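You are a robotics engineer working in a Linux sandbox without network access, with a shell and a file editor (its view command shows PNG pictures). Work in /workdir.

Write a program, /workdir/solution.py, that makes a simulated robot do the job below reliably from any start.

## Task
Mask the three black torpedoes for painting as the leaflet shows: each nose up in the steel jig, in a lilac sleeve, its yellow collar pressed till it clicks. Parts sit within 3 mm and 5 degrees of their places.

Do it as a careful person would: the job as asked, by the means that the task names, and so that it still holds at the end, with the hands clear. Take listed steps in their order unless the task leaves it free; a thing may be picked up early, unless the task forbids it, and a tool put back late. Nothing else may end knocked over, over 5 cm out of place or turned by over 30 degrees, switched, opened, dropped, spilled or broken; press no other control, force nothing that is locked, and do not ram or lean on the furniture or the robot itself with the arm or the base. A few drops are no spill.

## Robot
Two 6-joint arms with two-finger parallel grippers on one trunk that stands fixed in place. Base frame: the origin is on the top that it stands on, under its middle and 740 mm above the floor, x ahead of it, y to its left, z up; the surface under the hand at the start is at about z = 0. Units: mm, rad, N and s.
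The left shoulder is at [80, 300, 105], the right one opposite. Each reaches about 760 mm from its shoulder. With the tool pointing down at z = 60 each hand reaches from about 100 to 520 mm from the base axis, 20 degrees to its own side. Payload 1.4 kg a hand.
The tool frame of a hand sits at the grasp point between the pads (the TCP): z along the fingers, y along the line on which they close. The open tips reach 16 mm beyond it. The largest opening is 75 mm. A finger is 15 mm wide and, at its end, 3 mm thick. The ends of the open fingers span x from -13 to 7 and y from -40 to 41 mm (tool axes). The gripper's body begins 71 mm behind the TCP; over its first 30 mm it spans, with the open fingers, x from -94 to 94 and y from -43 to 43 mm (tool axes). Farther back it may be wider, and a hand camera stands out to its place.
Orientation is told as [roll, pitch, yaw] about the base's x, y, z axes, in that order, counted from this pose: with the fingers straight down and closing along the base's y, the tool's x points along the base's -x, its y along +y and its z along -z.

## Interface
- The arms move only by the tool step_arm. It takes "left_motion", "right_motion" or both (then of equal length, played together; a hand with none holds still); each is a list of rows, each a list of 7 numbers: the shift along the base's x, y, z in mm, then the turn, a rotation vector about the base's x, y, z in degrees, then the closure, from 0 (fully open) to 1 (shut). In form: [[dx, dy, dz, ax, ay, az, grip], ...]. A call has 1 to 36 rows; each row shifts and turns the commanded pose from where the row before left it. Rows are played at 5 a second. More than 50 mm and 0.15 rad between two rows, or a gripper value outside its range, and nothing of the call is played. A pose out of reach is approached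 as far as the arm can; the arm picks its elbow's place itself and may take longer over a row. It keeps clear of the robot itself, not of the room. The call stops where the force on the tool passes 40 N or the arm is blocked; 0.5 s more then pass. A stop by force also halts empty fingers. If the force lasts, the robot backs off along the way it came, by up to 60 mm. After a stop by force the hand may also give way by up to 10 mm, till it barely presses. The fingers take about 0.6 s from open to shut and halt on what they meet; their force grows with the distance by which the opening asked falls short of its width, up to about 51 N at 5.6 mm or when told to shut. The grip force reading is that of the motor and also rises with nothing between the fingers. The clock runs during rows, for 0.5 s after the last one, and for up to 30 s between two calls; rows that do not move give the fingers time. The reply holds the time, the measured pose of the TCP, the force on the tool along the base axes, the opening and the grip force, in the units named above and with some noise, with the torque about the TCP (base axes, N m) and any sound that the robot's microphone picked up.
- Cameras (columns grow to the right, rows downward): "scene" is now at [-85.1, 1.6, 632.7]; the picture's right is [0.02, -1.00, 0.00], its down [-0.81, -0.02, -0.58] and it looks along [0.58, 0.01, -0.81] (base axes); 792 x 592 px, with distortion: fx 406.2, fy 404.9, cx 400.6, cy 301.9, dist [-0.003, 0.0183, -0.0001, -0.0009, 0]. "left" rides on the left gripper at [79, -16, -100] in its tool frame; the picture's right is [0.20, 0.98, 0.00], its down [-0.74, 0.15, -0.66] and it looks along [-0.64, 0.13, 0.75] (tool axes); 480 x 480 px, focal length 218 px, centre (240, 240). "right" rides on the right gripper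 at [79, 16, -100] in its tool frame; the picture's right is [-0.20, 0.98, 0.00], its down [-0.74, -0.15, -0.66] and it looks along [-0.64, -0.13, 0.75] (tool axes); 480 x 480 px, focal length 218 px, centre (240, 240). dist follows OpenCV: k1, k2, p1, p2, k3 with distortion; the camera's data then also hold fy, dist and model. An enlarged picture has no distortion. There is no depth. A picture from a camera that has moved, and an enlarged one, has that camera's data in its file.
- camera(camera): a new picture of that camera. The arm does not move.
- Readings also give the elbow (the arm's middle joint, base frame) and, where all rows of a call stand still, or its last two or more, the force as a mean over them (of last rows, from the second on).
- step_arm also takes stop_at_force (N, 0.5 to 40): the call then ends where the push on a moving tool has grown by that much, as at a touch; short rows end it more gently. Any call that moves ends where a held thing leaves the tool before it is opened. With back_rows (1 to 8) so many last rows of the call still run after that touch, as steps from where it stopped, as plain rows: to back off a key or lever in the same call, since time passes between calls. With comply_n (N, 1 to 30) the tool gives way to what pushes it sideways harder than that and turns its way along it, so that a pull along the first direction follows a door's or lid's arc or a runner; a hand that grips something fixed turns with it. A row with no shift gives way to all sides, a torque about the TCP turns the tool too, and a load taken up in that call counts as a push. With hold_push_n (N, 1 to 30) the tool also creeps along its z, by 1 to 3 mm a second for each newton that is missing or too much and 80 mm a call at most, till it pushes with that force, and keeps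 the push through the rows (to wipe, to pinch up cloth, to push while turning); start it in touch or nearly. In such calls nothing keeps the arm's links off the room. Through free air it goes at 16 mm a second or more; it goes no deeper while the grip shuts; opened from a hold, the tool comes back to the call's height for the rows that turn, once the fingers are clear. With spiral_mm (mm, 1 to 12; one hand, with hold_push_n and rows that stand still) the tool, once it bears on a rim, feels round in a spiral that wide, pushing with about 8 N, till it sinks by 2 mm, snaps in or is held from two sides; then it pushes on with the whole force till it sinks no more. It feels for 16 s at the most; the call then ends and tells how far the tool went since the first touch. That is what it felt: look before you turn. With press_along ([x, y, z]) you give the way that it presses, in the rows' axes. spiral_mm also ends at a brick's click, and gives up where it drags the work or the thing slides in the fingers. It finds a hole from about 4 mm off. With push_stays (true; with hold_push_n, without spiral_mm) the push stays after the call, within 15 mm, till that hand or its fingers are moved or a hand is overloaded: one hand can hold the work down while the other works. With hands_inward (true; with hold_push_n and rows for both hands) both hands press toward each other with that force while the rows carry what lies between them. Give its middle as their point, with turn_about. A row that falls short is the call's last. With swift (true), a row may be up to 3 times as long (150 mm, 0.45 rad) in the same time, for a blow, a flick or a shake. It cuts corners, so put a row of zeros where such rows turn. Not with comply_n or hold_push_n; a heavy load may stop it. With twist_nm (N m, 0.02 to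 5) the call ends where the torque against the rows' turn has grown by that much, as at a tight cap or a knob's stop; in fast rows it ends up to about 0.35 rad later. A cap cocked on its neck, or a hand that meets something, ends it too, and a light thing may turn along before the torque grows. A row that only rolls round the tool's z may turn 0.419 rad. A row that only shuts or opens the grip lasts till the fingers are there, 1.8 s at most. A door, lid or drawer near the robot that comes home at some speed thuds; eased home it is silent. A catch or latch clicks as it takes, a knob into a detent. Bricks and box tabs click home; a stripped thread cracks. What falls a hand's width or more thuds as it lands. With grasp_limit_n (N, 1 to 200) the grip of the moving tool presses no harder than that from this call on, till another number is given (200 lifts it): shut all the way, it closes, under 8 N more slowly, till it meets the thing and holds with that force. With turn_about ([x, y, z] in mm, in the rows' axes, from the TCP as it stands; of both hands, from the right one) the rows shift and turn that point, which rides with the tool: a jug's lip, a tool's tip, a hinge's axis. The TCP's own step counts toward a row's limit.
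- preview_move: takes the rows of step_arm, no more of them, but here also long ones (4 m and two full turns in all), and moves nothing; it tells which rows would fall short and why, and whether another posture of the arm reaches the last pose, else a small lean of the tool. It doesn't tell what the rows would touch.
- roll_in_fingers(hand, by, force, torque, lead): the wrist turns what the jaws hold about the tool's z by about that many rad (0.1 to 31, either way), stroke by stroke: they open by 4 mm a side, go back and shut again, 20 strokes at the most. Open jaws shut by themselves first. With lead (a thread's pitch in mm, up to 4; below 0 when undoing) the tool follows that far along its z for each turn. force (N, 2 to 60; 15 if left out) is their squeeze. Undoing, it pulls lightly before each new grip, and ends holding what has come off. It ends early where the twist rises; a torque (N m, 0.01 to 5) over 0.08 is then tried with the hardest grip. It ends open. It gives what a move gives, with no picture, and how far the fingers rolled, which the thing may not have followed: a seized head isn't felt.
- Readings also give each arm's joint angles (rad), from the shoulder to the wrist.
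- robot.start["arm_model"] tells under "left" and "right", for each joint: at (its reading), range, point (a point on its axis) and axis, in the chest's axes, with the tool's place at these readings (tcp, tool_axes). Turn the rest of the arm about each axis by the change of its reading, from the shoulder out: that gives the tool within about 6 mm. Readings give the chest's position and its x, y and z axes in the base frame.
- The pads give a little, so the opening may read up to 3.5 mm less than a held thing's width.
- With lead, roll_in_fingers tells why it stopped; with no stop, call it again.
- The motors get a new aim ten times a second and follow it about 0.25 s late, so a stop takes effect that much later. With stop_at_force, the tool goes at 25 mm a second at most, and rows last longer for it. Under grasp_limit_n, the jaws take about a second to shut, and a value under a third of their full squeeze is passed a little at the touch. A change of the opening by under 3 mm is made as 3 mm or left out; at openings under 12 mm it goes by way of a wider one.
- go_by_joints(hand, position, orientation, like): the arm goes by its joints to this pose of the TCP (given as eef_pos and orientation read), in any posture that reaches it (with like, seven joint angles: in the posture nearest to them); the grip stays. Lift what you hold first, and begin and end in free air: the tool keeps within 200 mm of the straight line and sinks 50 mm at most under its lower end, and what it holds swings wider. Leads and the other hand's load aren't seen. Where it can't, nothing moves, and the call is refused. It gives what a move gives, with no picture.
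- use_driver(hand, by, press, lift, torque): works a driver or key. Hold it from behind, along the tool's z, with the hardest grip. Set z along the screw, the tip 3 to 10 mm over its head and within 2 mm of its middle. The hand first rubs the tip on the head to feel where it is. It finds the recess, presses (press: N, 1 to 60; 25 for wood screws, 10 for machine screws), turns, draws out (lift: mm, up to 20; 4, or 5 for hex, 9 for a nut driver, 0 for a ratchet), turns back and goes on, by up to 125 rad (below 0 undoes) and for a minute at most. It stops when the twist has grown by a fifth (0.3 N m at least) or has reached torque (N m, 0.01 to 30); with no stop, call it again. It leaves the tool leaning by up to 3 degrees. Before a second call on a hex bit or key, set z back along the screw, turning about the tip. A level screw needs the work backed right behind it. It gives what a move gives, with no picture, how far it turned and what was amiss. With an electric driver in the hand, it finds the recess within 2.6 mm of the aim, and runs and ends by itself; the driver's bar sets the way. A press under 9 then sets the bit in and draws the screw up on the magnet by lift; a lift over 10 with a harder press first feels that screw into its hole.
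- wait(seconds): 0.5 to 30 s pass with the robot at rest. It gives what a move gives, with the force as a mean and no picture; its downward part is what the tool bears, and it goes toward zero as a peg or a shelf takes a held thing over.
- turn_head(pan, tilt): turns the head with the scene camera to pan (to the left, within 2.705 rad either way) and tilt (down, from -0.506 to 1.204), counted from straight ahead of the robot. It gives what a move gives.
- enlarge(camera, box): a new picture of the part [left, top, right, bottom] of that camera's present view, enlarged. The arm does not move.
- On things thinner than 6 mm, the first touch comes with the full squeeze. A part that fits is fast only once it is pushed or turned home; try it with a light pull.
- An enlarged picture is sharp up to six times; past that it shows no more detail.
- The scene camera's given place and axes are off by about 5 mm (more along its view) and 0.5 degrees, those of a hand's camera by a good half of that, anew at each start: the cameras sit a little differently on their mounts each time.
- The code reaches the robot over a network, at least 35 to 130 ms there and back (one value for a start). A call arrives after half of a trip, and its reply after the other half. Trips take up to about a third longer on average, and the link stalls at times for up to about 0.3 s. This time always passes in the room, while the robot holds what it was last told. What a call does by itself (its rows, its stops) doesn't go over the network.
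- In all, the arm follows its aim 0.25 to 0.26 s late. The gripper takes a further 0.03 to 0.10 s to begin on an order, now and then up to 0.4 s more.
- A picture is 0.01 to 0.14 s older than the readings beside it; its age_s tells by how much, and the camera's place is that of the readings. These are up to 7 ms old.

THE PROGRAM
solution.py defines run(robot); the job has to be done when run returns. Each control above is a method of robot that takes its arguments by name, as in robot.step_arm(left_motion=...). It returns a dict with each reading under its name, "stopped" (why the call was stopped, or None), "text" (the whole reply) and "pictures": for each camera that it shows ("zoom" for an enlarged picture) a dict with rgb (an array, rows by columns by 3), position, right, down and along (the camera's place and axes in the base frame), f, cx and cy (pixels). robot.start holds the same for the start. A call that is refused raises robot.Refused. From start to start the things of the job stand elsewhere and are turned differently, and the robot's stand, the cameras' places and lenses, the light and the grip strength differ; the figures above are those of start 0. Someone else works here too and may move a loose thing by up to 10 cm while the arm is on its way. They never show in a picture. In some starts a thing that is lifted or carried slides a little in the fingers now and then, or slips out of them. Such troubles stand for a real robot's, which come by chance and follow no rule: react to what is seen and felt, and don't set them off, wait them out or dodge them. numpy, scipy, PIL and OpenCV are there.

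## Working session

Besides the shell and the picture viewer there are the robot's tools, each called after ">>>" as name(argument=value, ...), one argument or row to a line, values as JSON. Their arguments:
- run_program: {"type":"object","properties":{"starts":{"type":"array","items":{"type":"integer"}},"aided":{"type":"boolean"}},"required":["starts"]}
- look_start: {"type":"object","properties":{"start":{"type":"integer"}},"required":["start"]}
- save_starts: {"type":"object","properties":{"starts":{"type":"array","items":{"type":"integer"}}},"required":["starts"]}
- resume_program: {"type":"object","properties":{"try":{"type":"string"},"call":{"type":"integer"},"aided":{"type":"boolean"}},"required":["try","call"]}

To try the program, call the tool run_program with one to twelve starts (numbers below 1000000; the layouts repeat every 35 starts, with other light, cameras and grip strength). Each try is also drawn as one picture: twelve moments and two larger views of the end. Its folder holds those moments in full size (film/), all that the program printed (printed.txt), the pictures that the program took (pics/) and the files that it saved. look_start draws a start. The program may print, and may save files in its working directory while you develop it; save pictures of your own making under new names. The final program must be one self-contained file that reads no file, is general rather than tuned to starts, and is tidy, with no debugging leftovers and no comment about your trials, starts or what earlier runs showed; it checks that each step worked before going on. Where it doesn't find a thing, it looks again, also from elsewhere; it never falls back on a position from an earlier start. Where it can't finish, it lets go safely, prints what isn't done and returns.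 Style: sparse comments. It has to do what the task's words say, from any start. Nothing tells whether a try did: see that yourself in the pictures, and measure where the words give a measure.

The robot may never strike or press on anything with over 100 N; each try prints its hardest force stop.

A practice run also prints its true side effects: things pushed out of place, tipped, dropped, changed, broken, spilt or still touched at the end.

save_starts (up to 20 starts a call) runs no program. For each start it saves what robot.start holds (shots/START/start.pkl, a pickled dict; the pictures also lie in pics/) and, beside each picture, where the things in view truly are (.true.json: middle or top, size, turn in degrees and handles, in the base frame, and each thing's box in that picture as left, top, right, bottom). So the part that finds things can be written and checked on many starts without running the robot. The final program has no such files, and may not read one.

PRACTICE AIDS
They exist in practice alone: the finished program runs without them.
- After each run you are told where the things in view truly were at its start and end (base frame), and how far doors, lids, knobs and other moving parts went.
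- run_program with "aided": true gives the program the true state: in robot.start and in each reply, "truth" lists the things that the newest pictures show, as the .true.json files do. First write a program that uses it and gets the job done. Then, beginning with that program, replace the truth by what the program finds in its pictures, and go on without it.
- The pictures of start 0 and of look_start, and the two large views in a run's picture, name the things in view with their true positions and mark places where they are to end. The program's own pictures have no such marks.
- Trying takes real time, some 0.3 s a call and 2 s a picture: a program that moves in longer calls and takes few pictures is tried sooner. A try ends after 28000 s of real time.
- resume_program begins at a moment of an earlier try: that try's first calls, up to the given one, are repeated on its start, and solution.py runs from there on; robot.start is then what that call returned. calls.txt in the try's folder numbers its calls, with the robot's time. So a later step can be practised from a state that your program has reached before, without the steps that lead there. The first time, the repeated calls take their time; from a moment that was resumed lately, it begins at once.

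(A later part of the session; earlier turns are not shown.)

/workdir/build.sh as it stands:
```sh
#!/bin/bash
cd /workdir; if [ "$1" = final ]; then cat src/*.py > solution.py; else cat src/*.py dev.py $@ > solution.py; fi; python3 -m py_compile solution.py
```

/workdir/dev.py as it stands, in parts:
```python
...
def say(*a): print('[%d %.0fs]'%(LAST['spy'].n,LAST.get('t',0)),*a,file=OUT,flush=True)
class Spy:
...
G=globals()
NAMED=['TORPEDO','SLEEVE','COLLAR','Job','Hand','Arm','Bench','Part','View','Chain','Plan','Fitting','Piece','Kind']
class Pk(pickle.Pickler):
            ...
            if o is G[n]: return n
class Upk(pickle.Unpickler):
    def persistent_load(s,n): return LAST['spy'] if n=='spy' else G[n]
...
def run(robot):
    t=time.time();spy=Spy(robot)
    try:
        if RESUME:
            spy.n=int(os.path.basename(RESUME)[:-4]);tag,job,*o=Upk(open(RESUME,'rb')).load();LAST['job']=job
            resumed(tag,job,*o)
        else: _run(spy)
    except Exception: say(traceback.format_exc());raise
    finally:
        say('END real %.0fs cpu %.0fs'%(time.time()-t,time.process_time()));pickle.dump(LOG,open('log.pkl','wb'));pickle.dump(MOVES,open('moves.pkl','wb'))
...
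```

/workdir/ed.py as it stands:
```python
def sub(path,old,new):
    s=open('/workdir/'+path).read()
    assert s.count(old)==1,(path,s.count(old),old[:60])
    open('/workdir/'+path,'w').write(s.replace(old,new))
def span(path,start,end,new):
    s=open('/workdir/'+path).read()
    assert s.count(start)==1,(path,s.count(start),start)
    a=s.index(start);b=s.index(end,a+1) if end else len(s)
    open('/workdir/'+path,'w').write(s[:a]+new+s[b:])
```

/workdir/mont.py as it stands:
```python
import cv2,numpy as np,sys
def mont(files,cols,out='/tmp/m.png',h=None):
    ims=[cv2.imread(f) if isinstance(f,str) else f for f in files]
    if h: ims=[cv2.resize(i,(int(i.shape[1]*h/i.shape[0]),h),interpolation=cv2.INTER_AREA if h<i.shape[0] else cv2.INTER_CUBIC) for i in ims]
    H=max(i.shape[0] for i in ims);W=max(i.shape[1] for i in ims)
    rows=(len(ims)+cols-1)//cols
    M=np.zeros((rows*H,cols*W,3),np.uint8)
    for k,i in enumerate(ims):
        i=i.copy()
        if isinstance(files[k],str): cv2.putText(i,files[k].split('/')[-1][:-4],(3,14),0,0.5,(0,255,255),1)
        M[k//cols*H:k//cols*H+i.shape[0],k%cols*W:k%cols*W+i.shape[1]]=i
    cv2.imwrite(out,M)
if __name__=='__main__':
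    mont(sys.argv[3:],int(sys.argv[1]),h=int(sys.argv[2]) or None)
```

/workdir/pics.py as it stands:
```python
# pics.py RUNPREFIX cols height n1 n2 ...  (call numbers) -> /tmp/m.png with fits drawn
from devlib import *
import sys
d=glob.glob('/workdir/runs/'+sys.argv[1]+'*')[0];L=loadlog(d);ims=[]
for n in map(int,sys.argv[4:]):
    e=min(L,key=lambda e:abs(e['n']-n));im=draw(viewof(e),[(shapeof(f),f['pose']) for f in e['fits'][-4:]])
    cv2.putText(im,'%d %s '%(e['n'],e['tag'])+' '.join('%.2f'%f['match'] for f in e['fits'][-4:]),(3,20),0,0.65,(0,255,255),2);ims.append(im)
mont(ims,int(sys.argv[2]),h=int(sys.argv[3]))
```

>>> run_program(
  starts=[10,33,12,13,15,17,19,20,25,26,30,34],
  aided=true,
)

```text
start 10: the program crashed; ended at 0 s after 0 calls; force stops 0; side effects: none; picture: runs/012_start10/film.png
truly, at the start (base frame, mm): primed torpedo middle [357.0, 30.0, 94.0], turned -90.0 degrees; lilac masking sleeve middle [387.0, -349.0, 59.0], turned -89.0 degrees; primed torpedo middle [322.0, 85.0, 94.0], turned -90.0 degrees; lilac masking sleeve middle [352.0, -405.0, 59.0], turned -90.0 degrees; primed torpedo middle [287.0, 140.0, 94.0], turned -90.0 degrees; lilac masking sleeve middle [317.0, -460.0, 59.0], turned -90.0 degrees; yellow masking collar middle [212.0, -441.0, 16.0], turned 64.0 degrees; yellow masking collar middle [138.0, -195.0, 16.0], turned -43.0 degrees; yellow masking collar middle [179.0, -123.0, 16.0], turned -92.0 degrees; spray jig middle [337.0, -160.0, 33.0], turned -90.0 degrees; masking board middle [307.0, -160.0, 28.0], turned -90.0 degrees
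truly, at the end (base frame, mm): primed torpedo middle [357.0, 30.0, 94.0], turned -90.0 degrees; lilac masking sleeve middle [387.0, -349.0, 59.0], turned -89.0 degrees; primed torpedo middle [322.0, 85.0, 94.0], turned -90.0 degrees; lilac masking sleeve middle [352.0, -405.0, 59.0], turned -90.0 degrees; primed torpedo middle [287.0, 140.0, 94.0], turned -90.0 degrees; lilac masking sleeve middle [317.0, -460.0, 59.0], turned -90.0 degrees; yellow masking collar middle [212.0, -441.0, 16.0], turned 64.0 degrees; yellow masking collar middle [138.0, -195.0, 16.0], turned -43.0 degrees; yellow masking collar middle [179.0, -123.0, 16.0], turned -92.0 degrees; spray jig middle [337.0, -160.0, 33.0], turned -90.0 degrees; masking board middle [307.0, -160.0, 28.0], turned -90.0 degrees
Traceback (most recent call last):
  File "solution.py", line 1596, in run
    else: _run(spy)
          ~~~~^^^^^
  File "solution.py", line 1495, in run
    job.work()
    ~~~~~~~~^^
  File "solution.py", line 1472, in work
    if setbacks == self.SETBACKS_IN_A_ROW or not self.step():
                                                 ~~~~~~~~~^^
  File "solution.py", line 1556, in new
    if before: before(s,*a)
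               ~~~~~~^^^^^^
  File "solution.py", line 1573, in <lambda>
    hook(Job,'step',before=lambda j:checkpoint('step'))
                                    ~~~~~~~~~~^^^^^^^^
  File "solution.py", line 1531, in checkpoint
    with open('state/%d.pkl'%LAST['spy'].n,'wb') as f: Pk(f).dump((tag,LAST['job'])+objs)
                                                       ~~~~~~~~~~^^^^^^^^^^^^^^^^^^^^^^^^
_pickle.PicklingError: Can't pickle <class '<run_path>.Trouble'>: import of module '<run_path>' failed

start 33: the program crashed; ended at 0 s after 0 calls; force stops 0; side effects: none; picture: runs/012_start33/film.png
truly, at the start (base frame, mm): primed torpedo middle [357.0, -20.0, 94.0], turned -90.0 degrees; lilac masking sleeve middle [387.0, -400.0, 59.0], turned -90.0 degrees; primed torpedo middle [322.0, 35.0, 94.0], turned -90.0 degrees; lilac masking sleeve middle [352.0, -455.0, 59.0], turned -90.0 degrees; primed torpedo middle [287.0, 90.0, 94.0], turned -90.0 degrees; yellow masking collar middle [236.0, -17.0, 16.0], turned 128.0 degrees; yellow masking collar middle [134.0, -166.0, 16.0], turned -5.0 degrees; yellow masking collar middle [180.0, -166.0, 16.0], turned 155.0 degrees; spray jig middle [337.0, -210.0, 33.0], turned -90.0 degrees; masking board middle [307.0, -210.0, 28.0], turned -90.0 degrees; leaflet middle [592.0, -210.0, 133.0], turned -90.0 degrees; blue tray middle [197.0, 535.0, 13.0], turned -90.0 degrees
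truly, at the end (base frame, mm): primed torpedo middle [357.0, -20.0, 94.0], turned -90.0 degrees; lilac masking sleeve middle [387.0, -400.0, 59.0], turned -90.0 degrees; primed torpedo middle [322.0, 35.0, 94.0], turned -90.0 degrees; lilac masking sleeve middle [352.0, -455.0, 59.0], turned -90.0 degrees; primed torpedo middle [287.0, 90.0, 94.0], turned -90.0 degrees; yellow masking collar middle [236.0, -17.0, 16.0], turned 128.0 degrees; yellow masking collar middle [134.0, -166.0, 16.0], turned -5.0 degrees; yellow masking collar middle [180.0, -166.0, 16.0], turned 155.0 degrees; spray jig middle [337.0, -210.0, 33.0], turned -90.0 degrees; masking board middle [307.0, -210.0, 28.0], turned -90.0 degrees; leaflet middle [592.0, -210.0, 133.0], turned -90.0 degrees; blue tray middle [197.0, 535.0, 13.0], turned -90.0 degrees
Traceback (most recent call last):
  File "solution.py", line 1596, in run
    else: _run(spy)
          ~~~~^^^^^
  File "solution.py", line 1495, in run
    job.work()
    ~~~~~~~~^^
  File "solution.py", line 1472, in work
    if setbacks == self.SETBACKS_IN_A_ROW or not self.step():
                                                 ~~~~~~~~~^^
  File "solution.py", line 1556, in new
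    if before: before(s,*a)
               ~~~~~~^^^^^^
  File "solution.py", line 1573, in <lambda>
    hook(Job,'step',before=lambda j:checkpoint('step'))
                                    ~~~~~~~~~~^^^^^^^^
  File "solution.py", line 1531, in checkpoint
    with open('state/%d.pkl'%LAST['spy'].n,'wb') as f: Pk(f).dump((tag,LAST['job'])+objs)
                                                       ~~~~~~~~~~^^^^^^^^^^^^^^^^^^^^^^^^
_pickle.PicklingError: Can't pickle <class '<run_path>.Trouble'>: import of module '<run_path>' failed

start 12: the program crashed; ended at 0 s after 0 calls; force stops 0; side effects: none; picture: runs/012_start12/film.png
truly, at the start (base frame, mm): primed torpedo middle [407.0, 80.0, 94.0], turned -90.0 degrees; lilac masking sleeve middle [437.0, -300.0, 59.0], turned -90.0 degrees; primed torpedo middle [372.0, 135.0, 94.0], turned -90.0 degrees; lilac masking sleeve middle [402.0, -355.0, 59.0], turned -90.0 degrees; primed torpedo middle [337.0, 190.0, 94.0], turned -90.0 degrees; lilac masking sleeve middle [367.0, -410.0, 59.0], turned -90.0 degrees; yellow masking collar middle [251.0, -5.0, 16.0], turned -68.0 degrees; yellow masking collar middle [247.0, -71.0, 16.0], turned -133.0 degrees; yellow masking collar middle [191.0, -201.0, 16.0], turned 49.0 degrees; spray jig middle [387.0, -110.0, 33.0], turned -90.0 degrees; masking board middle [357.0, -110.0, 28.0], turned -90.0 degrees; leaflet middle [648.0, -129.0, 133.0], turned -89.0 degrees; blue tray middle [247.0, 635.0, 13.0], turned -90.0 degrees
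truly, at the end (base frame, mm): primed torpedo middle [407.0, 80.0, 94.0], turned -90.0 degrees; lilac masking sleeve middle [437.0, -300.0, 59.0], turned -90.0 degrees; primed torpedo middle [372.0, 135.0, 94.0], turned -90.0 degrees; lilac masking sleeve middle [402.0, -355.0, 59.0], turned -90.0 degrees; primed torpedo middle [337.0, 190.0, 94.0], turned -90.0 degrees; lilac masking sleeve middle [367.0, -410.0, 59.0], turned -90.0 degrees; yellow masking collar middle [251.0, -5.0, 16.0], turned -68.0 degrees; yellow masking collar middle [247.0, -71.0, 16.0], turned -133.0 degrees; yellow masking collar middle [191.0, -201.0, 16.0], turned 49.0 degrees; spray jig middle [387.0, -110.0, 33.0], turned -90.0 degrees; masking board middle [357.0, -110.0, 28.0], turned -90.0 degrees; leaflet middle [648.0, -129.0, 133.0], turned -89.0 degrees; blue tray middle [247.0, 635.0, 13.0], turned -90.0 degrees
Traceback (most recent call last):
  File "solution.py", line 1596, in run
    else: _run(spy)
          ~~~~^^^^^
  File "solution.py", line 1495, in run
    job.work()
    ~~~~~~~~^^
  File "solution.py", line 1472, in work
    if setbacks == self.SETBACKS_IN_A_ROW or not self.step():
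                                                 ~~~~~~~~~^^
  File "solution.py", line 1556, in new
    if before: before(s,*a)
               ~~~~~~^^^^^^
  File "solution.py", line 1573, in <lambda>
    hook(Job,'step',before=lambda j:checkpoint('step'))
                                    ~~~~~~~~~~^^^^^^^^
  File "solution.py", line 1531, in checkpoint
    with open('state/%d.pkl'%LAST['spy'].n,'wb') as f: Pk(f).dump((tag,LAST['job'])+objs)
                                                       ~~~~~~~~~~^^^^^^^^^^^^^^^^^^^^^^^^
_pickle.PicklingError: Can't pickle <class '<run_path>.Trouble'>: import of module '<run_path>' failed

start 13: the program crashed; ended at 0 s after 0 calls; force stops 0; side effects: none; picture: runs/012_start13/film.png
truly, at the start (base frame, mm): primed torpedo middle [357.0, 130.0, 94.0], turned -90.0 degrees; lilac masking sleeve middle [387.0, -250.0, 59.0], turned -90.0 degrees; primed torpedo middle [322.0, 185.0, 94.0], turned -90.0 degrees; lilac masking sleeve middle [352.0, -305.0, 59.0], turned -90.0 degrees; primed torpedo middle [287.0, 240.0, 94.0], turned -105.0 degrees; lilac masking sleeve middle [317.0, -360.0, 59.0], turned -90.0 degrees; yellow masking collar middle [183.0, 146.0, 16.0], turned 121.0 degrees; yellow masking collar middle [209.0, -187.0, 16.0], turned 57.0 degrees; yellow masking collar middle [223.0, -1.0, 16.0], turned 139.0 degrees; spray jig middle [337.0, -60.0, 33.0], turned -90.0 degrees; masking board middle [307.0, -60.0, 28.0], turned -90.0 degrees; leaflet middle [592.0, -60.0, 133.0], turned -90.0 degrees
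truly, at the end (base frame, mm): primed torpedo middle [357.0, 130.0, 94.0], turned -90.0 degrees; lilac masking sleeve middle [387.0, -250.0, 59.0], turned -90.0 degrees; primed torpedo middle [322.0, 185.0, 94.0], turned -90.0 degrees; lilac masking sleeve middle [352.0, -305.0, 59.0], turned -90.0 degrees; primed torpedo middle [287.0, 240.0, 94.0], turned -105.0 degrees; lilac masking sleeve middle [317.0, -360.0, 59.0], turned -90.0 degrees; yellow masking collar middle [183.0, 146.0, 16.0], turned 121.0 degrees; yellow masking collar middle [209.0, -187.0, 16.0], turned 57.0 degrees; yellow masking collar middle [223.0, -1.0, 16.0], turned 139.0 degrees; spray jig middle [337.0, -60.0, 33.0], turned -90.0 degrees; masking board middle [307.0, -60.0, 28.0], turned -90.0 degrees; leaflet middle [592.0, -60.0, 133.0], turned -90.0 degrees
Traceback (most recent call last):
  File "solution.py", line 1596, in run
    else: _run(spy)
          ~~~~^^^^^
  File "solution.py", line 1495, in run
    job.work()
    ~~~~~~~~^^
  File "solution.py", line 1472, in work
    if setbacks == self.SETBACKS_IN_A_ROW or not self.step():
                                                 ~~~~~~~~~^^
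  File "solution.py", line 1556, in new
    if before: before(s,*a)
               ~~~~~~^^^^^^
  File "solution.py", line 1573, in <lambda>
    hook(Job,'step',before=lambda j:checkpoint('step'))
                                    ~~~~~~~~~~^^^^^^^^
  File "solution.py", line 1531, in checkpoint
    with open('state/%d.pkl'%LAST['spy'].n,'wb') as f: Pk(f).dump((tag,LAST['job'])+objs)
                                                       ~~~~~~~~~~^^^^^^^^^^^^^^^^^^^^^^^^
_pickle.PicklingError: Can't pickle <class '<run_path>.Trouble'>: import of module '<run_path>' failed

start 15: the program crashed; ended at 0 s after 0 calls; force stops 0; side effects: none; picture: runs/012_start15/film.png
truly, at the start (base frame, mm): primed torpedo middle [408.0, 280.0, 94.0], turned -91.0 degrees; lilac masking sleeve middle [437.0, -100.0, 59.0], turned -90.0 degrees; primed torpedo middle [372.0, 335.0, 94.0], turned -90.0 degrees; lilac masking sleeve middle [402.0, -155.0, 59.0], turned -90.0 degrees; primed torpedo middle [337.0, 390.0, 94.0], turned -90.0 degrees; lilac masking sleeve middle [367.0, -210.0, 59.0], turned -90.0 degrees; yellow masking collar middle [184.0, -63.0, 16.0], turned -54.0 degrees; yellow masking collar middle [186.0, 13.0, 16.0], turned -175.0 degrees; yellow masking collar middle [185.0, 62.0, 16.0], turned -4.0 degrees; spray jig middle [387.0, 90.0, 33.0], turned -90.0 degrees; masking board middle [357.0, 90.0, 28.0], turned -90.0 degrees; leaflet middle [646.0, 97.0, 133.0], turned -89.0 degrees
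truly, at the end (base frame, mm): primed torpedo middle [408.0, 280.0, 94.0], turned -91.0 degrees; lilac masking sleeve middle [437.0, -100.0, 59.0], turned -90.0 degrees; primed torpedo middle [372.0, 335.0, 94.0], turned -90.0 degrees; lilac masking sleeve middle [402.0, -155.0, 59.0], turned -90.0 degrees; primed torpedo middle [337.0, 390.0, 94.0], turned -90.0 degrees; lilac masking sleeve middle [367.0, -210.0, 59.0], turned -90.0 degrees; yellow masking collar middle [184.0, -63.0, 16.0], turned -54.0 degrees; yellow masking collar middle [186.0, 13.0, 16.0], turned -175.0 degrees; yellow masking collar middle [185.0, 62.0, 16.0], turned -4.0 degrees; spray jig middle [387.0, 90.0, 33.0], turned -90.0 degrees; masking board middle [357.0, 90.0, 28.0], turned -90.0 degrees; leaflet middle [646.0, 97.0, 133.0], turned -89.0 degrees
Traceback (most recent call last):
  File "solution.py", line 1596, in run
    else: _run(spy)
          ~~~~^^^^^
  File "solution.py", line 1495, in run
    job.work()
    ~~~~~~~~^^
  File "solution.py", line 1472, in work
    if setbacks == self.SETBACKS_IN_A_ROW or not self.step():
                                                 ~~~~~~~~~^^
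  File "solution.py", line 1556, in new
    if before: before(s,*a)
               ~~~~~~^^^^^^
  File "solution.py", line 1573, in <lambda>
    hook(Job,'step',before=lambda j:checkpoint('step'))
                                    ~~~~~~~~~~^^^^^^^^
  File "solution.py", line 1531, in checkpoint
    with open('state/%d.pkl'%LAST['spy'].n,'wb') as f: Pk(f).dump((tag,LAST['job'])+objs)
                                                       ~~~~~~~~~~^^^^^^^^^^^^^^^^^^^^^^^^
_pickle.PicklingError: Can't pickle <class '<run_path>.Trouble'>: import of module '<run_path>' failed

start 17: the program crashed; ended at 0 s after 0 calls; force stops 0; side effects: none; picture: runs/012_start17/film.png
truly, at the start (base frame, mm): primed torpedo middle [407.0, 80.0, 94.0], turned -90.0 degrees; lilac masking sleeve middle [437.0, -300.0, 59.0], turned -90.0 degrees; primed torpedo middle [372.0, 135.0, 94.0], turned -90.0 degrees; lilac masking sleeve middle [402.0, -355.0, 59.0], turned -90.0 degrees; primed torpedo middle [337.0, 190.0, 94.0], turned -90.0 degrees; lilac masking sleeve middle [367.0, -410.0, 59.0], turned -90.0 degrees; yellow masking collar middle [206.0, 1.0, 16.0], turned -2.0 degrees; yellow masking collar middle [298.0, -318.0, 16.0], turned 33.0 degrees; yellow masking collar middle [310.0, -460.0, 16.0], turned 102.0 degrees; spray jig middle [387.0, -110.0, 33.0], turned -90.0 degrees; masking board middle [357.0, -110.0, 28.0], turned -90.0 degrees; leaflet middle [648.0, -112.0, 133.0], turned -90.0 degrees; blue tray middle [247.0, 635.0, 13.0], turned -90.0 degrees
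truly, at the end (base frame, mm): primed torpedo middle [407.0, 80.0, 94.0], turned -90.0 degrees; lilac masking sleeve middle [437.0, -300.0, 59.0], turned -90.0 degrees; primed torpedo middle [372.0, 135.0, 94.0], turned -90.0 degrees; lilac masking sleeve middle [402.0, -355.0, 59.0], turned -90.0 degrees; primed torpedo middle [337.0, 190.0, 94.0], turned -90.0 degrees; lilac masking sleeve middle [367.0, -410.0, 59.0], turned -90.0 degrees; yellow masking collar middle [206.0, 1.0, 16.0], turned -2.0 degrees; yellow masking collar middle [298.0, -318.0, 16.0], turned 33.0 degrees; yellow masking collar middle [310.0, -460.0, 16.0], turned 102.0 degrees; spray jig middle [387.0, -110.0, 33.0], turned -90.0 degrees; masking board middle [357.0, -110.0, 28.0], turned -90.0 degrees; leaflet middle [648.0, -112.0, 133.0], turned -90.0 degrees; blue tray middle [247.0, 635.0, 13.0], turned -90.0 degrees
Traceback (most recent call last):
  File "solution.py", line 1596, in run
    else: _run(spy)
          ~~~~^^^^^
  File "solution.py", line 1495, in run
    job.work()
    ~~~~~~~~^^
  File "solution.py", line 1472, in work
    if setbacks == self.SETBACKS_IN_A_ROW or not self.step():
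                                                 ~~~~~~~~~^^
  File "solution.py", line 1556, in new
    if before: before(s,*a)
               ~~~~~~^^^^^^
  File "solution.py", line 1573, in <lambda>
    hook(Job,'step',before=lambda j:checkpoint('step'))
                                    ~~~~~~~~~~^^^^^^^^
  File "solution.py", line 1531, in checkpoint
    with open('state/%d.pkl'%LAST['spy'].n,'wb') as f: Pk(f).dump((tag,LAST['job'])+objs)
                                                       ~~~~~~~~~~^^^^^^^^^^^^^^^^^^^^^^^^
_pickle.PicklingError: Can't pickle <class '<run_path>.Trouble'>: import of module '<run_path>' failed

start 19: the program crashed; ended at 0 s after 0 calls; force stops 0; side effects: none; picture: runs/012_start19/film.png
truly, at the start (base frame, mm): primed torpedo middle [406.0, 75.0, 94.0], turned -90.0 degrees; lilac masking sleeve middle [434.0, -306.0, 59.0], turned -90.0 degrees; primed torpedo middle [371.0, 130.0, 94.0], turned -90.0 degrees; lilac masking sleeve middle [399.0, -361.0, 59.0], turned -51.0 degrees; primed torpedo middle [337.0, 185.0, 94.0], turned -91.0 degrees; lilac masking sleeve middle [364.0, -415.0, 59.0], turned -90.0 degrees; yellow masking collar middle [205.0, -16.0, 16.0], turned -63.0 degrees; yellow masking collar middle [239.0, -349.0, 16.0], turned -147.0 degrees; yellow masking collar middle [313.0, -434.0, 16.0], turned -109.0 degrees; blue tray middle [247.0, 635.0, 13.0], turned -90.0 degrees; spray jig middle [385.0, -115.0, 33.0], turned -90.0 degrees; masking board middle [355.0, -115.0, 28.0], turned -90.0 degrees
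truly, at the end (base frame, mm): primed torpedo middle [406.0, 75.0, 94.0], turned -90.0 degrees; lilac masking sleeve middle [434.0, -306.0, 59.0], turned -90.0 degrees; primed torpedo middle [371.0, 130.0, 94.0], turned -90.0 degrees; lilac masking sleeve middle [399.0, -361.0, 59.0], turned -51.0 degrees; primed torpedo middle [337.0, 185.0, 94.0], turned -91.0 degrees; lilac masking sleeve middle [364.0, -415.0, 59.0], turned -90.0 degrees; yellow masking collar middle [205.0, -16.0, 16.0], turned -63.0 degrees; yellow masking collar middle [239.0, -349.0, 16.0], turned -147.0 degrees; yellow masking collar middle [313.0, -434.0, 16.0], turned -109.0 degrees; blue tray middle [247.0, 635.0, 13.0], turned -90.0 degrees; spray jig middle [385.0, -115.0, 33.0], turned -90.0 degrees; masking board middle [355.0, -115.0, 28.0], turned -90.0 degrees
Traceback (most recent call last):
  File "solution.py", line 1596, in run
    else: _run(spy)
          ~~~~^^^^^
  File "solution.py", line 1495, in run
    job.work()
    ~~~~~~~~^^
  File "solution.py", line 1472, in work
    if setbacks == self.SETBACKS_IN_A_ROW or not self.step():
                                                 ~~~~~~~~~^^
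  File "solution.py", line 1556, in new
    if before: before(s,*a)
               ~~~~~~^^^^^^
  File "solution.py", line 1573, in <lambda>
    hook(Job,'step',before=lambda j:checkpoint('step'))
                                    ~~~~~~~~~~^^^^^^^^
  File "solution.py", line 1531, in checkpoint
    with open('state/%d.pkl'%LAST['spy'].n,'wb') as f: Pk(f).dump((tag,LAST['job'])+objs)
                                                       ~~~~~~~~~~^^^^^^^^^^^^^^^^^^^^^^^^
_pickle.PicklingError: Can't pickle <class '<run_path>.Trouble'>: import of module '<run_path>' failed

start 20: the program crashed; ended at 0 s after 0 calls; force stops 0; side effects: none; picture: runs/012_start20/film.png
truly, at the start (base frame, mm): primed torpedo middle [357.0, 180.0, 94.0], turned -90.0 degrees; lilac masking sleeve middle [387.0, -200.0, 59.0], turned -90.0 degrees; primed torpedo middle [322.0, 235.0, 94.0], turned -90.0 degrees; lilac masking sleeve middle [352.0, -255.0, 59.0], turned -90.0 degrees; primed torpedo middle [288.0, 290.0, 94.0], turned -84.0 degrees; lilac masking sleeve middle [317.0, -310.0, 59.0], turned -90.0 degrees; yellow masking collar middle [207.0, 84.0, 16.0], turned 77.0 degrees; yellow masking collar middle [242.0, 34.0, 16.0], turned 44.0 degrees; yellow masking collar middle [247.0, -338.0, 16.0], turned -135.0 degrees; spray jig middle [337.0, -10.0, 33.0], turned -90.0 degrees; masking board middle [307.0, -10.0, 28.0], turned -90.0 degrees; leaflet middle [592.0, -10.0, 133.0], turned -90.0 degrees
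truly, at the end (base frame, mm): primed torpedo middle [357.0, 180.0, 94.0], turned -90.0 degrees; lilac masking sleeve middle [387.0, -200.0, 59.0], turned -90.0 degrees; primed torpedo middle [322.0, 235.0, 94.0], turned -90.0 degrees; lilac masking sleeve middle [352.0, -255.0, 59.0], turned -90.0 degrees; primed torpedo middle [288.0, 290.0, 94.0], turned -84.0 degrees; lilac masking sleeve middle [317.0, -310.0, 59.0], turned -90.0 degrees; yellow masking collar middle [207.0, 84.0, 16.0], turned 77.0 degrees; yellow masking collar middle [242.0, 34.0, 16.0], turned 44.0 degrees; yellow masking collar middle [247.0, -338.0, 16.0], turned -135.0 degrees; spray jig middle [337.0, -10.0, 33.0], turned -90.0 degrees; masking board middle [307.0, -10.0, 28.0], turned -90.0 degrees; leaflet middle [592.0, -10.0, 133.0], turned -90.0 degrees
Traceback (most recent call last):
  File "solution.py", line 1596, in run
    else: _run(spy)
          ~~~~^^^^^
  File "solution.py", line 1495, in run
    job.work()
    ~~~~~~~~^^
  File "solution.py", line 1472, in work
    if setbacks == self.SETBACKS_IN_A_ROW or not self.step():
                                                 ~~~~~~~~~^^
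  File "solution.py", line 1556, in new
    if before: before(s,*a)
               ~~~~~~^^^^^^
  File "solution.py", line 1573, in <lambda>
    hook(Job,'step',before=lambda j:checkpoint('step'))
                                    ~~~~~~~~~~^^^^^^^^
  File "solution.py", line 1531, in checkpoint
    with open('state/%d.pkl'%LAST['spy'].n,'wb') as f: Pk(f).dump((tag,LAST['job'])+objs)
                                                       ~~~~~~~~~~^^^^^^^^^^^^^^^^^^^^^^^^
_pickle.PicklingError: Can't pickle <class '<run_path>.Trouble'>: import of module '<run_path>' failed

start 25: the program crashed; ended at 0 s after 0 calls; force stops 0; side effects: mask sleeve1 is still touched; picture: runs/012_start25/film.png
truly, at the start (base frame, mm): primed torpedo middle [407.0, 180.0, 94.0], turned -90.0 degrees; lilac masking sleeve middle [437.0, -200.0, 59.0], turned -90.0 degrees; primed torpedo middle [372.0, 235.0, 94.0], turned -90.0 degrees; lilac masking sleeve middle [402.0, -250.0, 60.0], turned -87.0 degrees; primed torpedo middle [336.0, 289.0, 94.0], turned -82.0 degrees; lilac masking sleeve middle [367.0, -310.0, 59.0], turned -90.0 degrees; yellow masking collar middle [279.0, 177.0, 16.0], turned 52.0 degrees; yellow masking collar middle [279.0, 30.0, 16.0], turned -138.0 degrees; yellow masking collar middle [205.0, -220.0, 16.0], turned 48.0 degrees; spray jig middle [387.0, -10.0, 33.0], turned -90.0 degrees; masking board middle [357.0, -10.0, 28.0], turned -90.0 degrees; leaflet middle [648.0, -21.0, 133.0], turned -89.0 degrees
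truly, at the end (base frame, mm): primed torpedo middle [407.0, 180.0, 94.0], turned -90.0 degrees; lilac masking sleeve middle [437.0, -200.0, 59.0], turned -90.0 degrees; primed torpedo middle [372.0, 235.0, 94.0], turned -90.0 degrees; lilac masking sleeve middle [402.0, -250.0, 60.0], turned -87.0 degrees; primed torpedo middle [336.0, 289.0, 94.0], turned -82.0 degrees; lilac masking sleeve middle [367.0, -310.0, 59.0], turned -90.0 degrees; yellow masking collar middle [279.0, 177.0, 16.0], turned 52.0 degrees; yellow masking collar middle [279.0, 30.0, 16.0], turned -138.0 degrees; yellow masking collar middle [205.0, -220.0, 16.0], turned 48.0 degrees; spray jig middle [387.0, -10.0, 33.0], turned -90.0 degrees; masking board middle [357.0, -10.0, 28.0], turned -90.0 degrees; leaflet middle [648.0, -21.0, 133.0], turned -89.0 degrees
Traceback (most recent call last):
  File "solution.py", line 1596, in run
    else: _run(spy)
          ~~~~^^^^^
  File "solution.py", line 1495, in run
    job.work()
    ~~~~~~~~^^
  File "solution.py", line 1472, in work
    if setbacks == self.SETBACKS_IN_A_ROW or not self.step():
                                                 ~~~~~~~~~^^
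  File "solution.py", line 1556, in new
    if before: before(s,*a)
               ~~~~~~^^^^^^
  File "solution.py", line 1573, in <lambda>
    hook(Job,'step',before=lambda j:checkpoint('step'))
                                    ~~~~~~~~~~^^^^^^^^
  File "solution.py", line 1531, in checkpoint
    with open('state/%d.pkl'%LAST['spy'].n,'wb') as f: Pk(f).dump((tag,LAST['job'])+objs)
                                                       ~~~~~~~~~~^^^^^^^^^^^^^^^^^^^^^^^^
_pickle.PicklingError: Can't pickle <class '<run_path>.Trouble'>: import of module '<run_path>' failed

start 26: the program crashed; ended at 0 s after 0 calls; force stops 0; side effects: none; picture: runs/012_start26/film.png
truly, at the start (base frame, mm): primed torpedo middle [357.0, 30.0, 94.0], turned -90.0 degrees; lilac masking sleeve middle [387.0, -350.0, 59.0], turned -90.0 degrees; primed torpedo middle [322.0, 85.0, 94.0], turned -90.0 degrees; lilac masking sleeve middle [352.0, -405.0, 59.0], turned -90.0 degrees; primed torpedo middle [287.0, 140.0, 94.0], turned -90.0 degrees; lilac masking sleeve middle [317.0, -460.0, 59.0], turned -90.0 degrees; yellow masking collar middle [213.0, -124.0, 16.0], turned -54.0 degrees; yellow masking collar middle [211.0, -8.0, 16.0], turned 142.0 degrees; yellow masking collar middle [251.0, -187.0, 16.0], turned -82.0 degrees; spray jig middle [337.0, -160.0, 33.0], turned -90.0 degrees; masking board middle [307.0, -160.0, 28.0], turned -90.0 degrees; leaflet middle [592.0, -160.0, 133.0], turned -90.0 degrees; blue tray middle [197.0, 585.0, 13.0], turned -90.0 degrees
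truly, at the end (base frame, mm): primed torpedo middle [357.0, 30.0, 94.0], turned -90.0 degrees; lilac masking sleeve middle [387.0, -350.0, 59.0], turned -90.0 degrees; primed torpedo middle [322.0, 85.0, 94.0], turned -90.0 degrees; lilac masking sleeve middle [352.0, -405.0, 59.0], turned -90.0 degrees; primed torpedo middle [287.0, 140.0, 94.0], turned -90.0 degrees; lilac masking sleeve middle [317.0, -460.0, 59.0], turned -90.0 degrees; yellow masking collar middle [213.0, -124.0, 16.0], turned -54.0 degrees; yellow masking collar middle [211.0, -8.0, 16.0], turned 142.0 degrees; yellow masking collar middle [251.0, -187.0, 16.0], turned -82.0 degrees; spray jig middle [337.0, -160.0, 33.0], turned -90.0 degrees; masking board middle [307.0, -160.0, 28.0], turned -90.0 degrees; leaflet middle [592.0, -160.0, 133.0], turned -90.0 degrees; blue tray middle [197.0, 585.0, 13.0], turned -90.0 degrees
Traceback (most recent call last):
  File "solution.py", line 1596, in run
    else: _run(spy)
          ~~~~^^^^^
  File "solution.py", line 1495, in run
    job.work()
    ~~~~~~~~^^
  File "solution.py", line 1472, in work
    if setbacks == self.SETBACKS_IN_A_ROW or not self.step():
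                                                 ~~~~~~~~~^^
  File "solution.py", line 1556, in new
    if before: before(s,*a)
               ~~~~~~^^^^^^
  File "solution.py", line 1573, in <lambda>
    hook(Job,'step',before=lambda j:checkpoint('step'))
                                    ~~~~~~~~~~^^^^^^^^
  File "solution.py", line 1531, in checkpoint
    with open('state/%d.pkl'%LAST['spy'].n,'wb') as f: Pk(f).dump((tag,LAST['job'])+objs)
                                                       ~~~~~~~~~~^^^^^^^^^^^^^^^^^^^^^^^^
_pickle.PicklingError: Can't pickle <class '<run_path>.Trouble'>: import of module '<run_path>' failed

start 30: the program crashed; ended at 0 s after 0 calls; force stops 0; side effects: none; picture: runs/012_start30/film.png
truly, at the start (base frame, mm): primed torpedo middle [407.0, 280.0, 94.0], turned -90.0 degrees; lilac masking sleeve middle [437.0, -100.0, 59.0], turned -90.0 degrees; primed torpedo middle [372.0, 335.0, 94.0], turned -90.0 degrees; lilac masking sleeve middle [402.0, -155.0, 59.0], turned -90.0 degrees; primed torpedo middle [337.0, 390.0, 94.0], turned -90.0 degrees; lilac masking sleeve middle [367.0, -210.0, 59.0], turned -90.0 degrees; yellow masking collar middle [306.0, -225.0, 16.0], turned 120.0 degrees; yellow masking collar middle [214.0, 99.0, 16.0], turned 109.0 degrees; yellow masking collar middle [190.0, 27.0, 16.0], turned 113.0 degrees; spray jig middle [387.0, 90.0, 33.0], turned -90.0 degrees; masking board middle [357.0, 90.0, 28.0], turned -90.0 degrees; leaflet middle [649.0, 89.0, 133.0], turned -91.0 degrees
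truly, at the end (base frame, mm): primed torpedo middle [407.0, 280.0, 94.0], turned -90.0 degrees; lilac masking sleeve middle [437.0, -100.0, 59.0], turned -90.0 degrees; primed torpedo middle [372.0, 335.0, 94.0], turned -90.0 degrees; lilac masking sleeve middle [402.0, -155.0, 59.0], turned -90.0 degrees; primed torpedo middle [337.0, 390.0, 94.0], turned -90.0 degrees; lilac masking sleeve middle [367.0, -210.0, 59.0], turned -90.0 degrees; yellow masking collar middle [306.0, -225.0, 16.0], turned 120.0 degrees; yellow masking collar middle [214.0, 99.0, 16.0], turned 109.0 degrees; yellow masking collar middle [190.0, 27.0, 16.0], turned 113.0 degrees; spray jig middle [387.0, 90.0, 33.0], turned -90.0 degrees; masking board middle [357.0, 90.0, 28.0], turned -90.0 degrees; leaflet middle [649.0, 89.0, 133.0], turned -91.0 degrees
Traceback (most recent call last):
  File "solution.py", line 1596, in run
    else: _run(spy)
          ~~~~^^^^^
  File "solution.py", line 1495, in run
    job.work()
    ~~~~~~~~^^
  File "solution.py", line 1472, in work
    if setbacks == self.SETBACKS_IN_A_ROW or not self.step():
                                                 ~~~~~~~~~^^
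  File "solution.py", line 1556, in new
    if before: before(s,*a)
               ~~~~~~^^^^^^
  File "solution.py", line 1573, in <lambda>
    hook(Job,'step',before=lambda j:checkpoint('step'))
                                    ~~~~~~~~~~^^^^^^^^
  File "solution.py", line 1531, in checkpoint
    with open('state/%d.pkl'%LAST['spy'].n,'wb') as f: Pk(f).dump((tag,LAST['job'])+objs)
                                                       ~~~~~~~~~~^^^^^^^^^^^^^^^^^^^^^^^^
_pickle.PicklingError: Can't pickle <class '<run_path>.Trouble'>: import of module '<run_path>' failed

start 34: the program crashed; ended at 0 s after 0 calls; force stops 0; side effects: mask sleeve0 is still touched; picture: runs/012_start34/film.png
truly, at the start (base frame, mm): primed torpedo middle [357.0, 130.0, 94.0], turned -90.0 degrees; lilac masking sleeve middle [385.0, -250.0, 59.0], turned -90.0 degrees; primed torpedo middle [322.0, 185.0, 94.0], turned -90.0 degrees; lilac masking sleeve middle [352.0, -305.0, 59.0], turned -90.0 degrees; primed torpedo middle [287.0, 240.0, 94.0], turned -105.0 degrees; lilac masking sleeve middle [317.0, -360.0, 59.0], turned -90.0 degrees; yellow masking collar middle [159.0, -10.0, 16.0], turned -99.0 degrees; yellow masking collar middle [205.0, -299.0, 16.0], turned 154.0 degrees; yellow masking collar middle [160.0, -177.0, 16.0], turned -178.0 degrees; spray jig middle [337.0, -60.0, 33.0], turned -90.0 degrees; masking board middle [307.0, -60.0, 28.0], turned -90.0 degrees; leaflet middle [592.0, -60.0, 133.0], turned -90.0 degrees
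truly, at the end (base frame, mm): primed torpedo middle [357.0, 130.0, 94.0], turned -90.0 degrees; lilac masking sleeve middle [385.0, -250.0, 59.0], turned -90.0 degrees; primed torpedo middle [322.0, 185.0, 94.0], turned -90.0 degrees; lilac masking sleeve middle [352.0, -305.0, 59.0], turned -90.0 degrees; primed torpedo middle [287.0, 240.0, 94.0], turned -105.0 degrees; lilac masking sleeve middle [317.0, -360.0, 59.0], turned -90.0 degrees; yellow masking collar middle [159.0, -10.0, 16.0], turned -99.0 degrees; yellow masking collar middle [205.0, -299.0, 16.0], turned 154.0 degrees; yellow masking collar middle [160.0, -177.0, 16.0], turned -178.0 degrees; spray jig middle [337.0, -60.0, 33.0], turned -90.0 degrees; masking board middle [307.0, -60.0, 28.0], turned -90.0 degrees; leaflet middle [592.0, -60.0, 133.0], turned -90.0 degrees
Traceback (most recent call last):
  File "solution.py", line 1596, in run
    else: _run(spy)
          ~~~~^^^^^
  File "solution.py", line 1495, in run
    job.work()
    ~~~~~~~~^^
  File "solution.py", line 1472, in work
    if setbacks == self.SETBACKS_IN_A_ROW or not self.step():
                                                 ~~~~~~~~~^^
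  File "solution.py", line 1556, in new
    if before: before(s,*a)
               ~~~~~~^^^^^^
  File "solution.py", line 1573, in <lambda>
    hook(Job,'step',before=lambda j:checkpoint('step'))
                                    ~~~~~~~~~~^^^^^^^^
  File "solution.py", line 1531, in checkpoint
    with open('state/%d.pkl'%LAST['spy'].n,'wb') as f: Pk(f).dump((tag,LAST['job'])+objs)
                                                       ~~~~~~~~~~^^^^^^^^^^^^^^^^^^^^^^^^
_pickle.PicklingError: Can't pickle <class '<run_path>.Trouble'>: import of module '<run_path>' failed
```

```bash
cd /workdir && python3 - <<'E'
from ed import *
sub('dev.py',"'Piece','Kind']","'Piece','Kind','Trouble','Refused']\nRefused=KeyError")
sub('dev.py',"t=time.time();spy=Spy(robot)","t=time.time();spy=Spy(robot);G['Refused']=robot.Refused")
sub('dev.py',"except Exception: say(traceback.format_exc());raise","except Exception as e: say(traceback.format_exc());print('CRASH',repr(e))")
sub('devlib.py',"class Upk(","Refused=KeyError\nclass Upk(")
E
./build.sh
```

```text
(no output)
```

>>> run_program(
  starts=[10,33],
  aided=true,
)

```text
start 10: the program ran to its end; ended at 633 s after 453 calls; force stops 0; side effects: none; picture: runs/013_start10/film.png
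truly, at the start (base frame, mm): primed torpedo middle [357.0, 30.0, 94.0], turned -90.0 degrees; lilac masking sleeve middle [387.0, -349.0, 59.0], turned -89.0 degrees; primed torpedo middle [322.0, 85.0, 94.0], turned -90.0 degrees; lilac masking sleeve middle [352.0, -405.0, 59.0], turned -90.0 degrees; primed torpedo middle [287.0, 140.0, 94.0], turned -90.0 degrees; lilac masking sleeve middle [317.0, -460.0, 59.0], turned -90.0 degrees; yellow masking collar middle [212.0, -441.0, 16.0], turned 64.0 degrees; yellow masking collar middle [138.0, -195.0, 16.0], turned -43.0 degrees; yellow masking collar middle [179.0, -123.0, 16.0], turned -92.0 degrees; spray jig middle [337.0, -160.0, 33.0], turned -90.0 degrees; masking board middle [307.0, -160.0, 28.0], turned -90.0 degrees
truly, at the end (base frame, mm): primed torpedo middle [337.0, -95.0, 100.0], turned -113.0 degrees; lilac masking sleeve middle [337.0, -225.0, 105.0], turned -47.0 degrees; primed torpedo middle [337.0, -160.0, 100.0], turned -137.0 degrees; lilac masking sleeve middle [337.0, -160.0, 105.0], turned -59.0 degrees; primed torpedo middle [337.0, -225.0, 100.0], turned -136.0 degrees; lilac masking sleeve middle [337.0, -95.0, 105.0], turned -53.0 degrees; yellow masking collar middle [337.0, -160.0, 160.0], turned 169.0 degrees; yellow masking collar middle [337.0, -225.0, 160.0], turned 12.0 degrees; yellow masking collar middle [337.0, -95.0, 160.0], turned -65.0 degrees; spray jig middle [337.0, -160.0, 33.0], turned -90.0 degrees; masking board middle [307.0, -160.0, 28.0], turned -90.0 degrees
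All three torpedoes are masked.

start 33: the program ran to its end; ended at 576 s after 455 calls; force stops 0; side effects: none; picture: runs/013_start33/film.png
truly, at the start (base frame, mm): primed torpedo middle [357.0, -20.0, 94.0], turned -90.0 degrees; lilac masking sleeve middle [387.0, -400.0, 59.0], turned -90.0 degrees; primed torpedo middle [322.0, 35.0, 94.0], turned -90.0 degrees; lilac masking sleeve middle [352.0, -455.0, 59.0], turned -90.0 degrees; primed torpedo middle [287.0, 90.0, 94.0], turned -90.0 degrees; yellow masking collar middle [236.0, -17.0, 16.0], turned 128.0 degrees; yellow masking collar middle [134.0, -166.0, 16.0], turned -5.0 degrees; yellow masking collar middle [180.0, -166.0, 16.0], turned 155.0 degrees; spray jig middle [337.0, -210.0, 33.0], turned -90.0 degrees; masking board middle [307.0, -210.0, 28.0], turned -90.0 degrees; leaflet middle [592.0, -210.0, 133.0], turned -90.0 degrees; blue tray middle [197.0, 535.0, 13.0], turned -90.0 degrees
truly, at the end (base frame, mm): primed torpedo middle [337.0, -145.0, 100.0], turned -121.0 degrees; lilac masking sleeve middle [337.0, -275.0, 105.0], turned -57.0 degrees; primed torpedo middle [337.0, -210.0, 100.0], turned -139.0 degrees; lilac masking sleeve middle [337.0, -210.0, 105.0], turned -57.0 degrees; primed torpedo middle [337.0, -275.0, 100.0], turned -135.0 degrees; lilac masking sleeve middle [337.0, -145.0, 105.0], turned -53.0 degrees; yellow masking collar middle [337.0, -145.0, 160.0], turned 122.0 degrees; yellow masking collar middle [337.0, -275.0, 160.0], turned -131.0 degrees; yellow masking collar middle [337.0, -210.0, 160.0], turned 169.0 degrees; spray jig middle [337.0, -210.0, 33.0], turned -90.0 degrees; blue tray middle [197.0, 535.0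, 13.0], turned -90.0 degrees; masking board middle [307.0, -210.0, 28.0], turned -90.0 degrees; leaflet middle [592.0, -210.0, 133.0], turned -90.0 degrees
All three torpedoes are masked.
```

```bash
cd /workdir; grep -E "PRESS|push|slid|PUT|TROUBLE|snap|END" runs/013_start10/dev.txt | cut -c1-120 | head -48; grep stacks runs/013_start10/dev.txt | tail -2 | cut -c1-260; grep -E "SEEK|hand guess|TROUBLE|PRESS|END" runs/013_start33/dev.txt | cut -c1-140; grep SURVEY runs/013_start33/dev.txt | head -2 | cut -c1-240
```

```text
[279 376s] PRESS right 2 32 tilt 30 sway [-0.9  1.2 -0.0]
[282 386s]    slid [ 1.2  0.1 23.3] F [2.9 2.2 3.5] gap 17.5 TRUE [336 -95 161] t0 155.0
[287 391s]    slid [-0.3  1.7  2.7] F [3.4 2.7 3.0] gap 17.5 TRUE [336 -95 161] t0 155.0
[288 393s]    push 4 [-0.3 -1.1  0.8] F [-1.4 -0.1  4.1] gap 17.5 TRUE [336 -95 161] t0 155.0
[289 395s]    push 8 [ 0.4 -0.8  0.1] F [ 0.2 -0.1  9.3] gap 17.5 TRUE [337 -95 161] t1 155.0
[290 396s]    !! None ['heard: snap']
[290 396s]    push 12 [ 2.9  0.3 -1.4] F [-0.7 -0.2 13.9] gap 17.5 TRUE [339 -93 160] t1 154.0
[291 398s]    slid [ 0.4  0.8 -0.5] F [2.2 1.5 4.9] gap 17.5 TRUE [337 -95 160] t0 154.0
[294 402s]    slid [ 1.0  1.1 46.4] F [-3.7 -2.4 -3.8] gap 39.5 TRUE [337 -95 160] t0 154.0
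[340 457s] PRESS right 1 32 tilt 30 sway [-0.2  1.2 -0.0]
[343 466s]    slid [ 0.1  2.9 23.9] F [3.6 1.9 3.3] gap 17.1 TRUE [ 337 -160  161] t0 155.0
[347 470s]    slid [1.4 1.1 1.7] F [3.7 2.4 1.9] gap 17.1 TRUE [ 337 -160  161] t0 155.0
[348 472s]    push 4 [1.9 0.6 0.9] F [-0.4  0.2  5.4] gap 17.1 TRUE [ 338 -160  161] t0 155.0
[349 474s]    push 8 [3.8 0.4 0.6] F [-0.4 -0.2 11.3] gap 17.1 TRUE [ 340 -159  161] t1 154.0
[350 475s]    !! None ['heard: snap']
[350 475s]    push 12 [ 3.5  0.2 -0.9] F [ 0.6  0.0 13.8] gap 17.1 TRUE [ 340 -159  160] t1 153.0
[351 477s]    slid [3.1 0.9 0.3] F [2.4 2.2 4.6] gap 17.1 TRUE [ 339 -160  160] t1 154.0
[354 481s]    slid [ 2.3  0.0 43.4] F [-3.4 -0.5 -4.7] gap 40.2 TRUE [ 337 -160  160] t0 154.0
[389 547s] PUT DOWN 9.0s [223.8  72.6  75.9]
[434 607s] PRESS right 0 32 tilt 30 sway [-0.1  1.2 -0.0]
[437 615s]    slid [ 0.2  3.3 24.9] F [2.6 2.0 2.8] gap 17.1 TRUE [ 337 -225  161] t0 155.0
[441 619s]    slid [0.3 2.4 3.4] F [2.7 1.5 3.2] gap 17.1 TRUE [ 337 -225  161] t0 155.0
[442 621s]    push 4 [-0.1  1.3  1.2] F [-1.1  1.1  6.4] gap 17.1 TRUE [ 338 -225  161] t0 155.0
[443 623s]    !! None ['heard: snap']
[443 623s]    push 8 [ 1.1  2.4 -0.1] F [-0.3 -1.0 10.4] gap 17.1 TRUE [ 340 -224  160] t1 154.0
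[444 624s]    slid [1.4 2.8 0.2] F [2.0 1.9 4.9] gap 17.1 TRUE [ 340 -224  160] t1 154.0
[447 629s]    slid [ 0.3  1.4 43.0] F [-3.5  1.1 -3.4] gap 40.2 TRUE [ 337 -225  160] t0 154.0
[453 632s] END real 697s cpu 50s
[434 607s]    stacks s 56.0 c 154.3 TRUE [ 337 -225  161] t0 155.0 t 16.0[-0.1  1.2] | s 55.6 c 152.8 TRUE [ 337 -160  160] t0 154.0 t 16.0[-0.4  0.9] | s 54.9 c 152.8 TRUE [337 -95 160] t0 154.0 t 16.0[-0.5  0.9]
[453 632s]    stacks s 55.5 c 152.9 TRUE [ 337 -225  160] t0 154.0 t 16.0[-0.5  1.3] | s 55.6 c 152.8 TRUE [ 337 -160  160] t0 154.0 t 16.0[-0.4  0.9] | s 54.9 c 152.8 TRUE [337 -95 160] t0 154.0 t 16.0[-0.5  0.9]
[73 85s] SEEK left (-20,)
[79 92s] SEEK right (-20,)
[121 144s] SEEK left (-20,)
[127 150s] SEEK right (-20,)
[171 206s] SEEK left (-20,)
[177 212s] SEEK right (-20,)
[320 401s] PRESS right 2 32 tilt 24 sway [-0.2  1.0 -0.0]
[375 472s] PRESS right 1 32 tilt 24 sway [-0.0  1.5 -0.0]
[434 550s] PRESS right 0 32 tilt 24 sway [ 0.0  1.4 -0.0]
[455 576s] END real 651s cpu 40s
[27 18s] SURVEY 3.2s [ 338.9 -226.1] t[358 -37  94] t[324  18  94] t[289  73  94] s[ 388 -416   59] s[ 351 -470   59] s[ 317 -526   59] c[239 -33  16] c[ 182 -181   16] c[ 137 -180   16]
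[68 70s] SURVEY 1.1s [ 338.9 -226.1] t[324  18  94] t[289  73  94] s[ 351 -470   59] s[ 386 -415   59] c[239 -33  16] c[ 182 -181   16] c[ 137 -180   16]
```

```bash
cd /workdir && for s in 10 33; do grep stacks runs/013_start$s/dev.txt | sed -n '4p;7p' | cut -c1-200; done; for d in runs/011_*; do echo -n "${d#runs/011_} "; grep stacks $d/dev.txt | sed -n '4p;7p' | grep -o "\[ *-\?[0-9]\.[0-9] *-\?[0-9]\.[0-9]\]" | tr '\n' ' '; echo; done; grep -n "CHECKPOINT step" runs/013_start10/dev.txt | tail -1; python3 pics.py 013_start10 2 590 449 451
```

```text
[140 178s]    stacks t 16.0[-0.3  1.1] | t 16.0[-0.2  1.2] | t 16.0[-0.1  1.1]
[241 324s]    stacks s 55.9 t 16.0[-0.1  1.2] | s 55.8 t 16.0[-0.1  1.2] | s 55.1 t 16.0[-0.9  1.2]
[170 201s]    stacks t 16.0[-0.0  1.2] | t 16.0[-0.2  1.0] | t 16.0[-0.3  0.6]
[284 354s]    stacks s 56.1 t 16.0[-0.0  1.3] | s 55.4 t 16.0[-0.1  1.5] | s 55.3 t 16.0[-0.3  1.0]
start0 [0.2 0.1] [0.1 0.1] [-0.0  0.0] [0.1 0.2] [ 0.4 -0.1] [ 0.3 -0.1] 
start1 [ 0.1 -0.3] [-0.0 -0.3] [ 0.0 -0.3] [ 0.1 -0.2] [ 0.1 -0.2] [ 0.0 -0.3] 
start10 [-0.2  0.5] [-0.1  0.5] [0.0 0.4] [0.0 0.5] [-0.3  0.5] [-0.2  0.4] 
start11 [0.1 0.1] [-0.1  0.2] [0.1 0.2] [0.2 0.3] [0.2 0.3] [0.0 0.3] 
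start23 [0.0 0.5] [0.1 0.5] [-0.1  0.5] [0.1 0.6] [0.0 0.7] [-0.2  0.5] 
start33 [-0.1  0.6] [-0.1  0.6] [-0.1  0.6] [-0.1  0.6] [-0.1  0.7] [-0.1  0.6] 
start4 [0.1 0.1] [-0.0  0.2] [0.2 0.1] [-0.7 -0.9] [0.2 0.1] [0.2 0.1] 
start5 [0.1 0.3] [-0.0  0.3] [0.1 0.3] [0.2 0.3] [0.2 0.4] [-0.0  0.3] 
start6 [0.2 0.2] [-0.1  0.2] [0.2 0.2] [-0.5  0.0] [0.2 0.4] [0.1 0.4] 
start7 [0.0 0.2] [-0.2  0.3] [0.2 0.2] [0.1 0.3] [0.2 0.3] [0.0 0.1] 
start8 [-0.0  0.2] [0.1 0.2] [0.1 0.2] [0.2 0.3] [0.3 0.2] [0.1 0.3] 
start9 [0.2 0.1] [0.3 0.1] [0.1 0.2] [0.3 0.2] [0.2 0.1] [0.2 0.1] 
324:[447 629s] CHECKPOINT step
```

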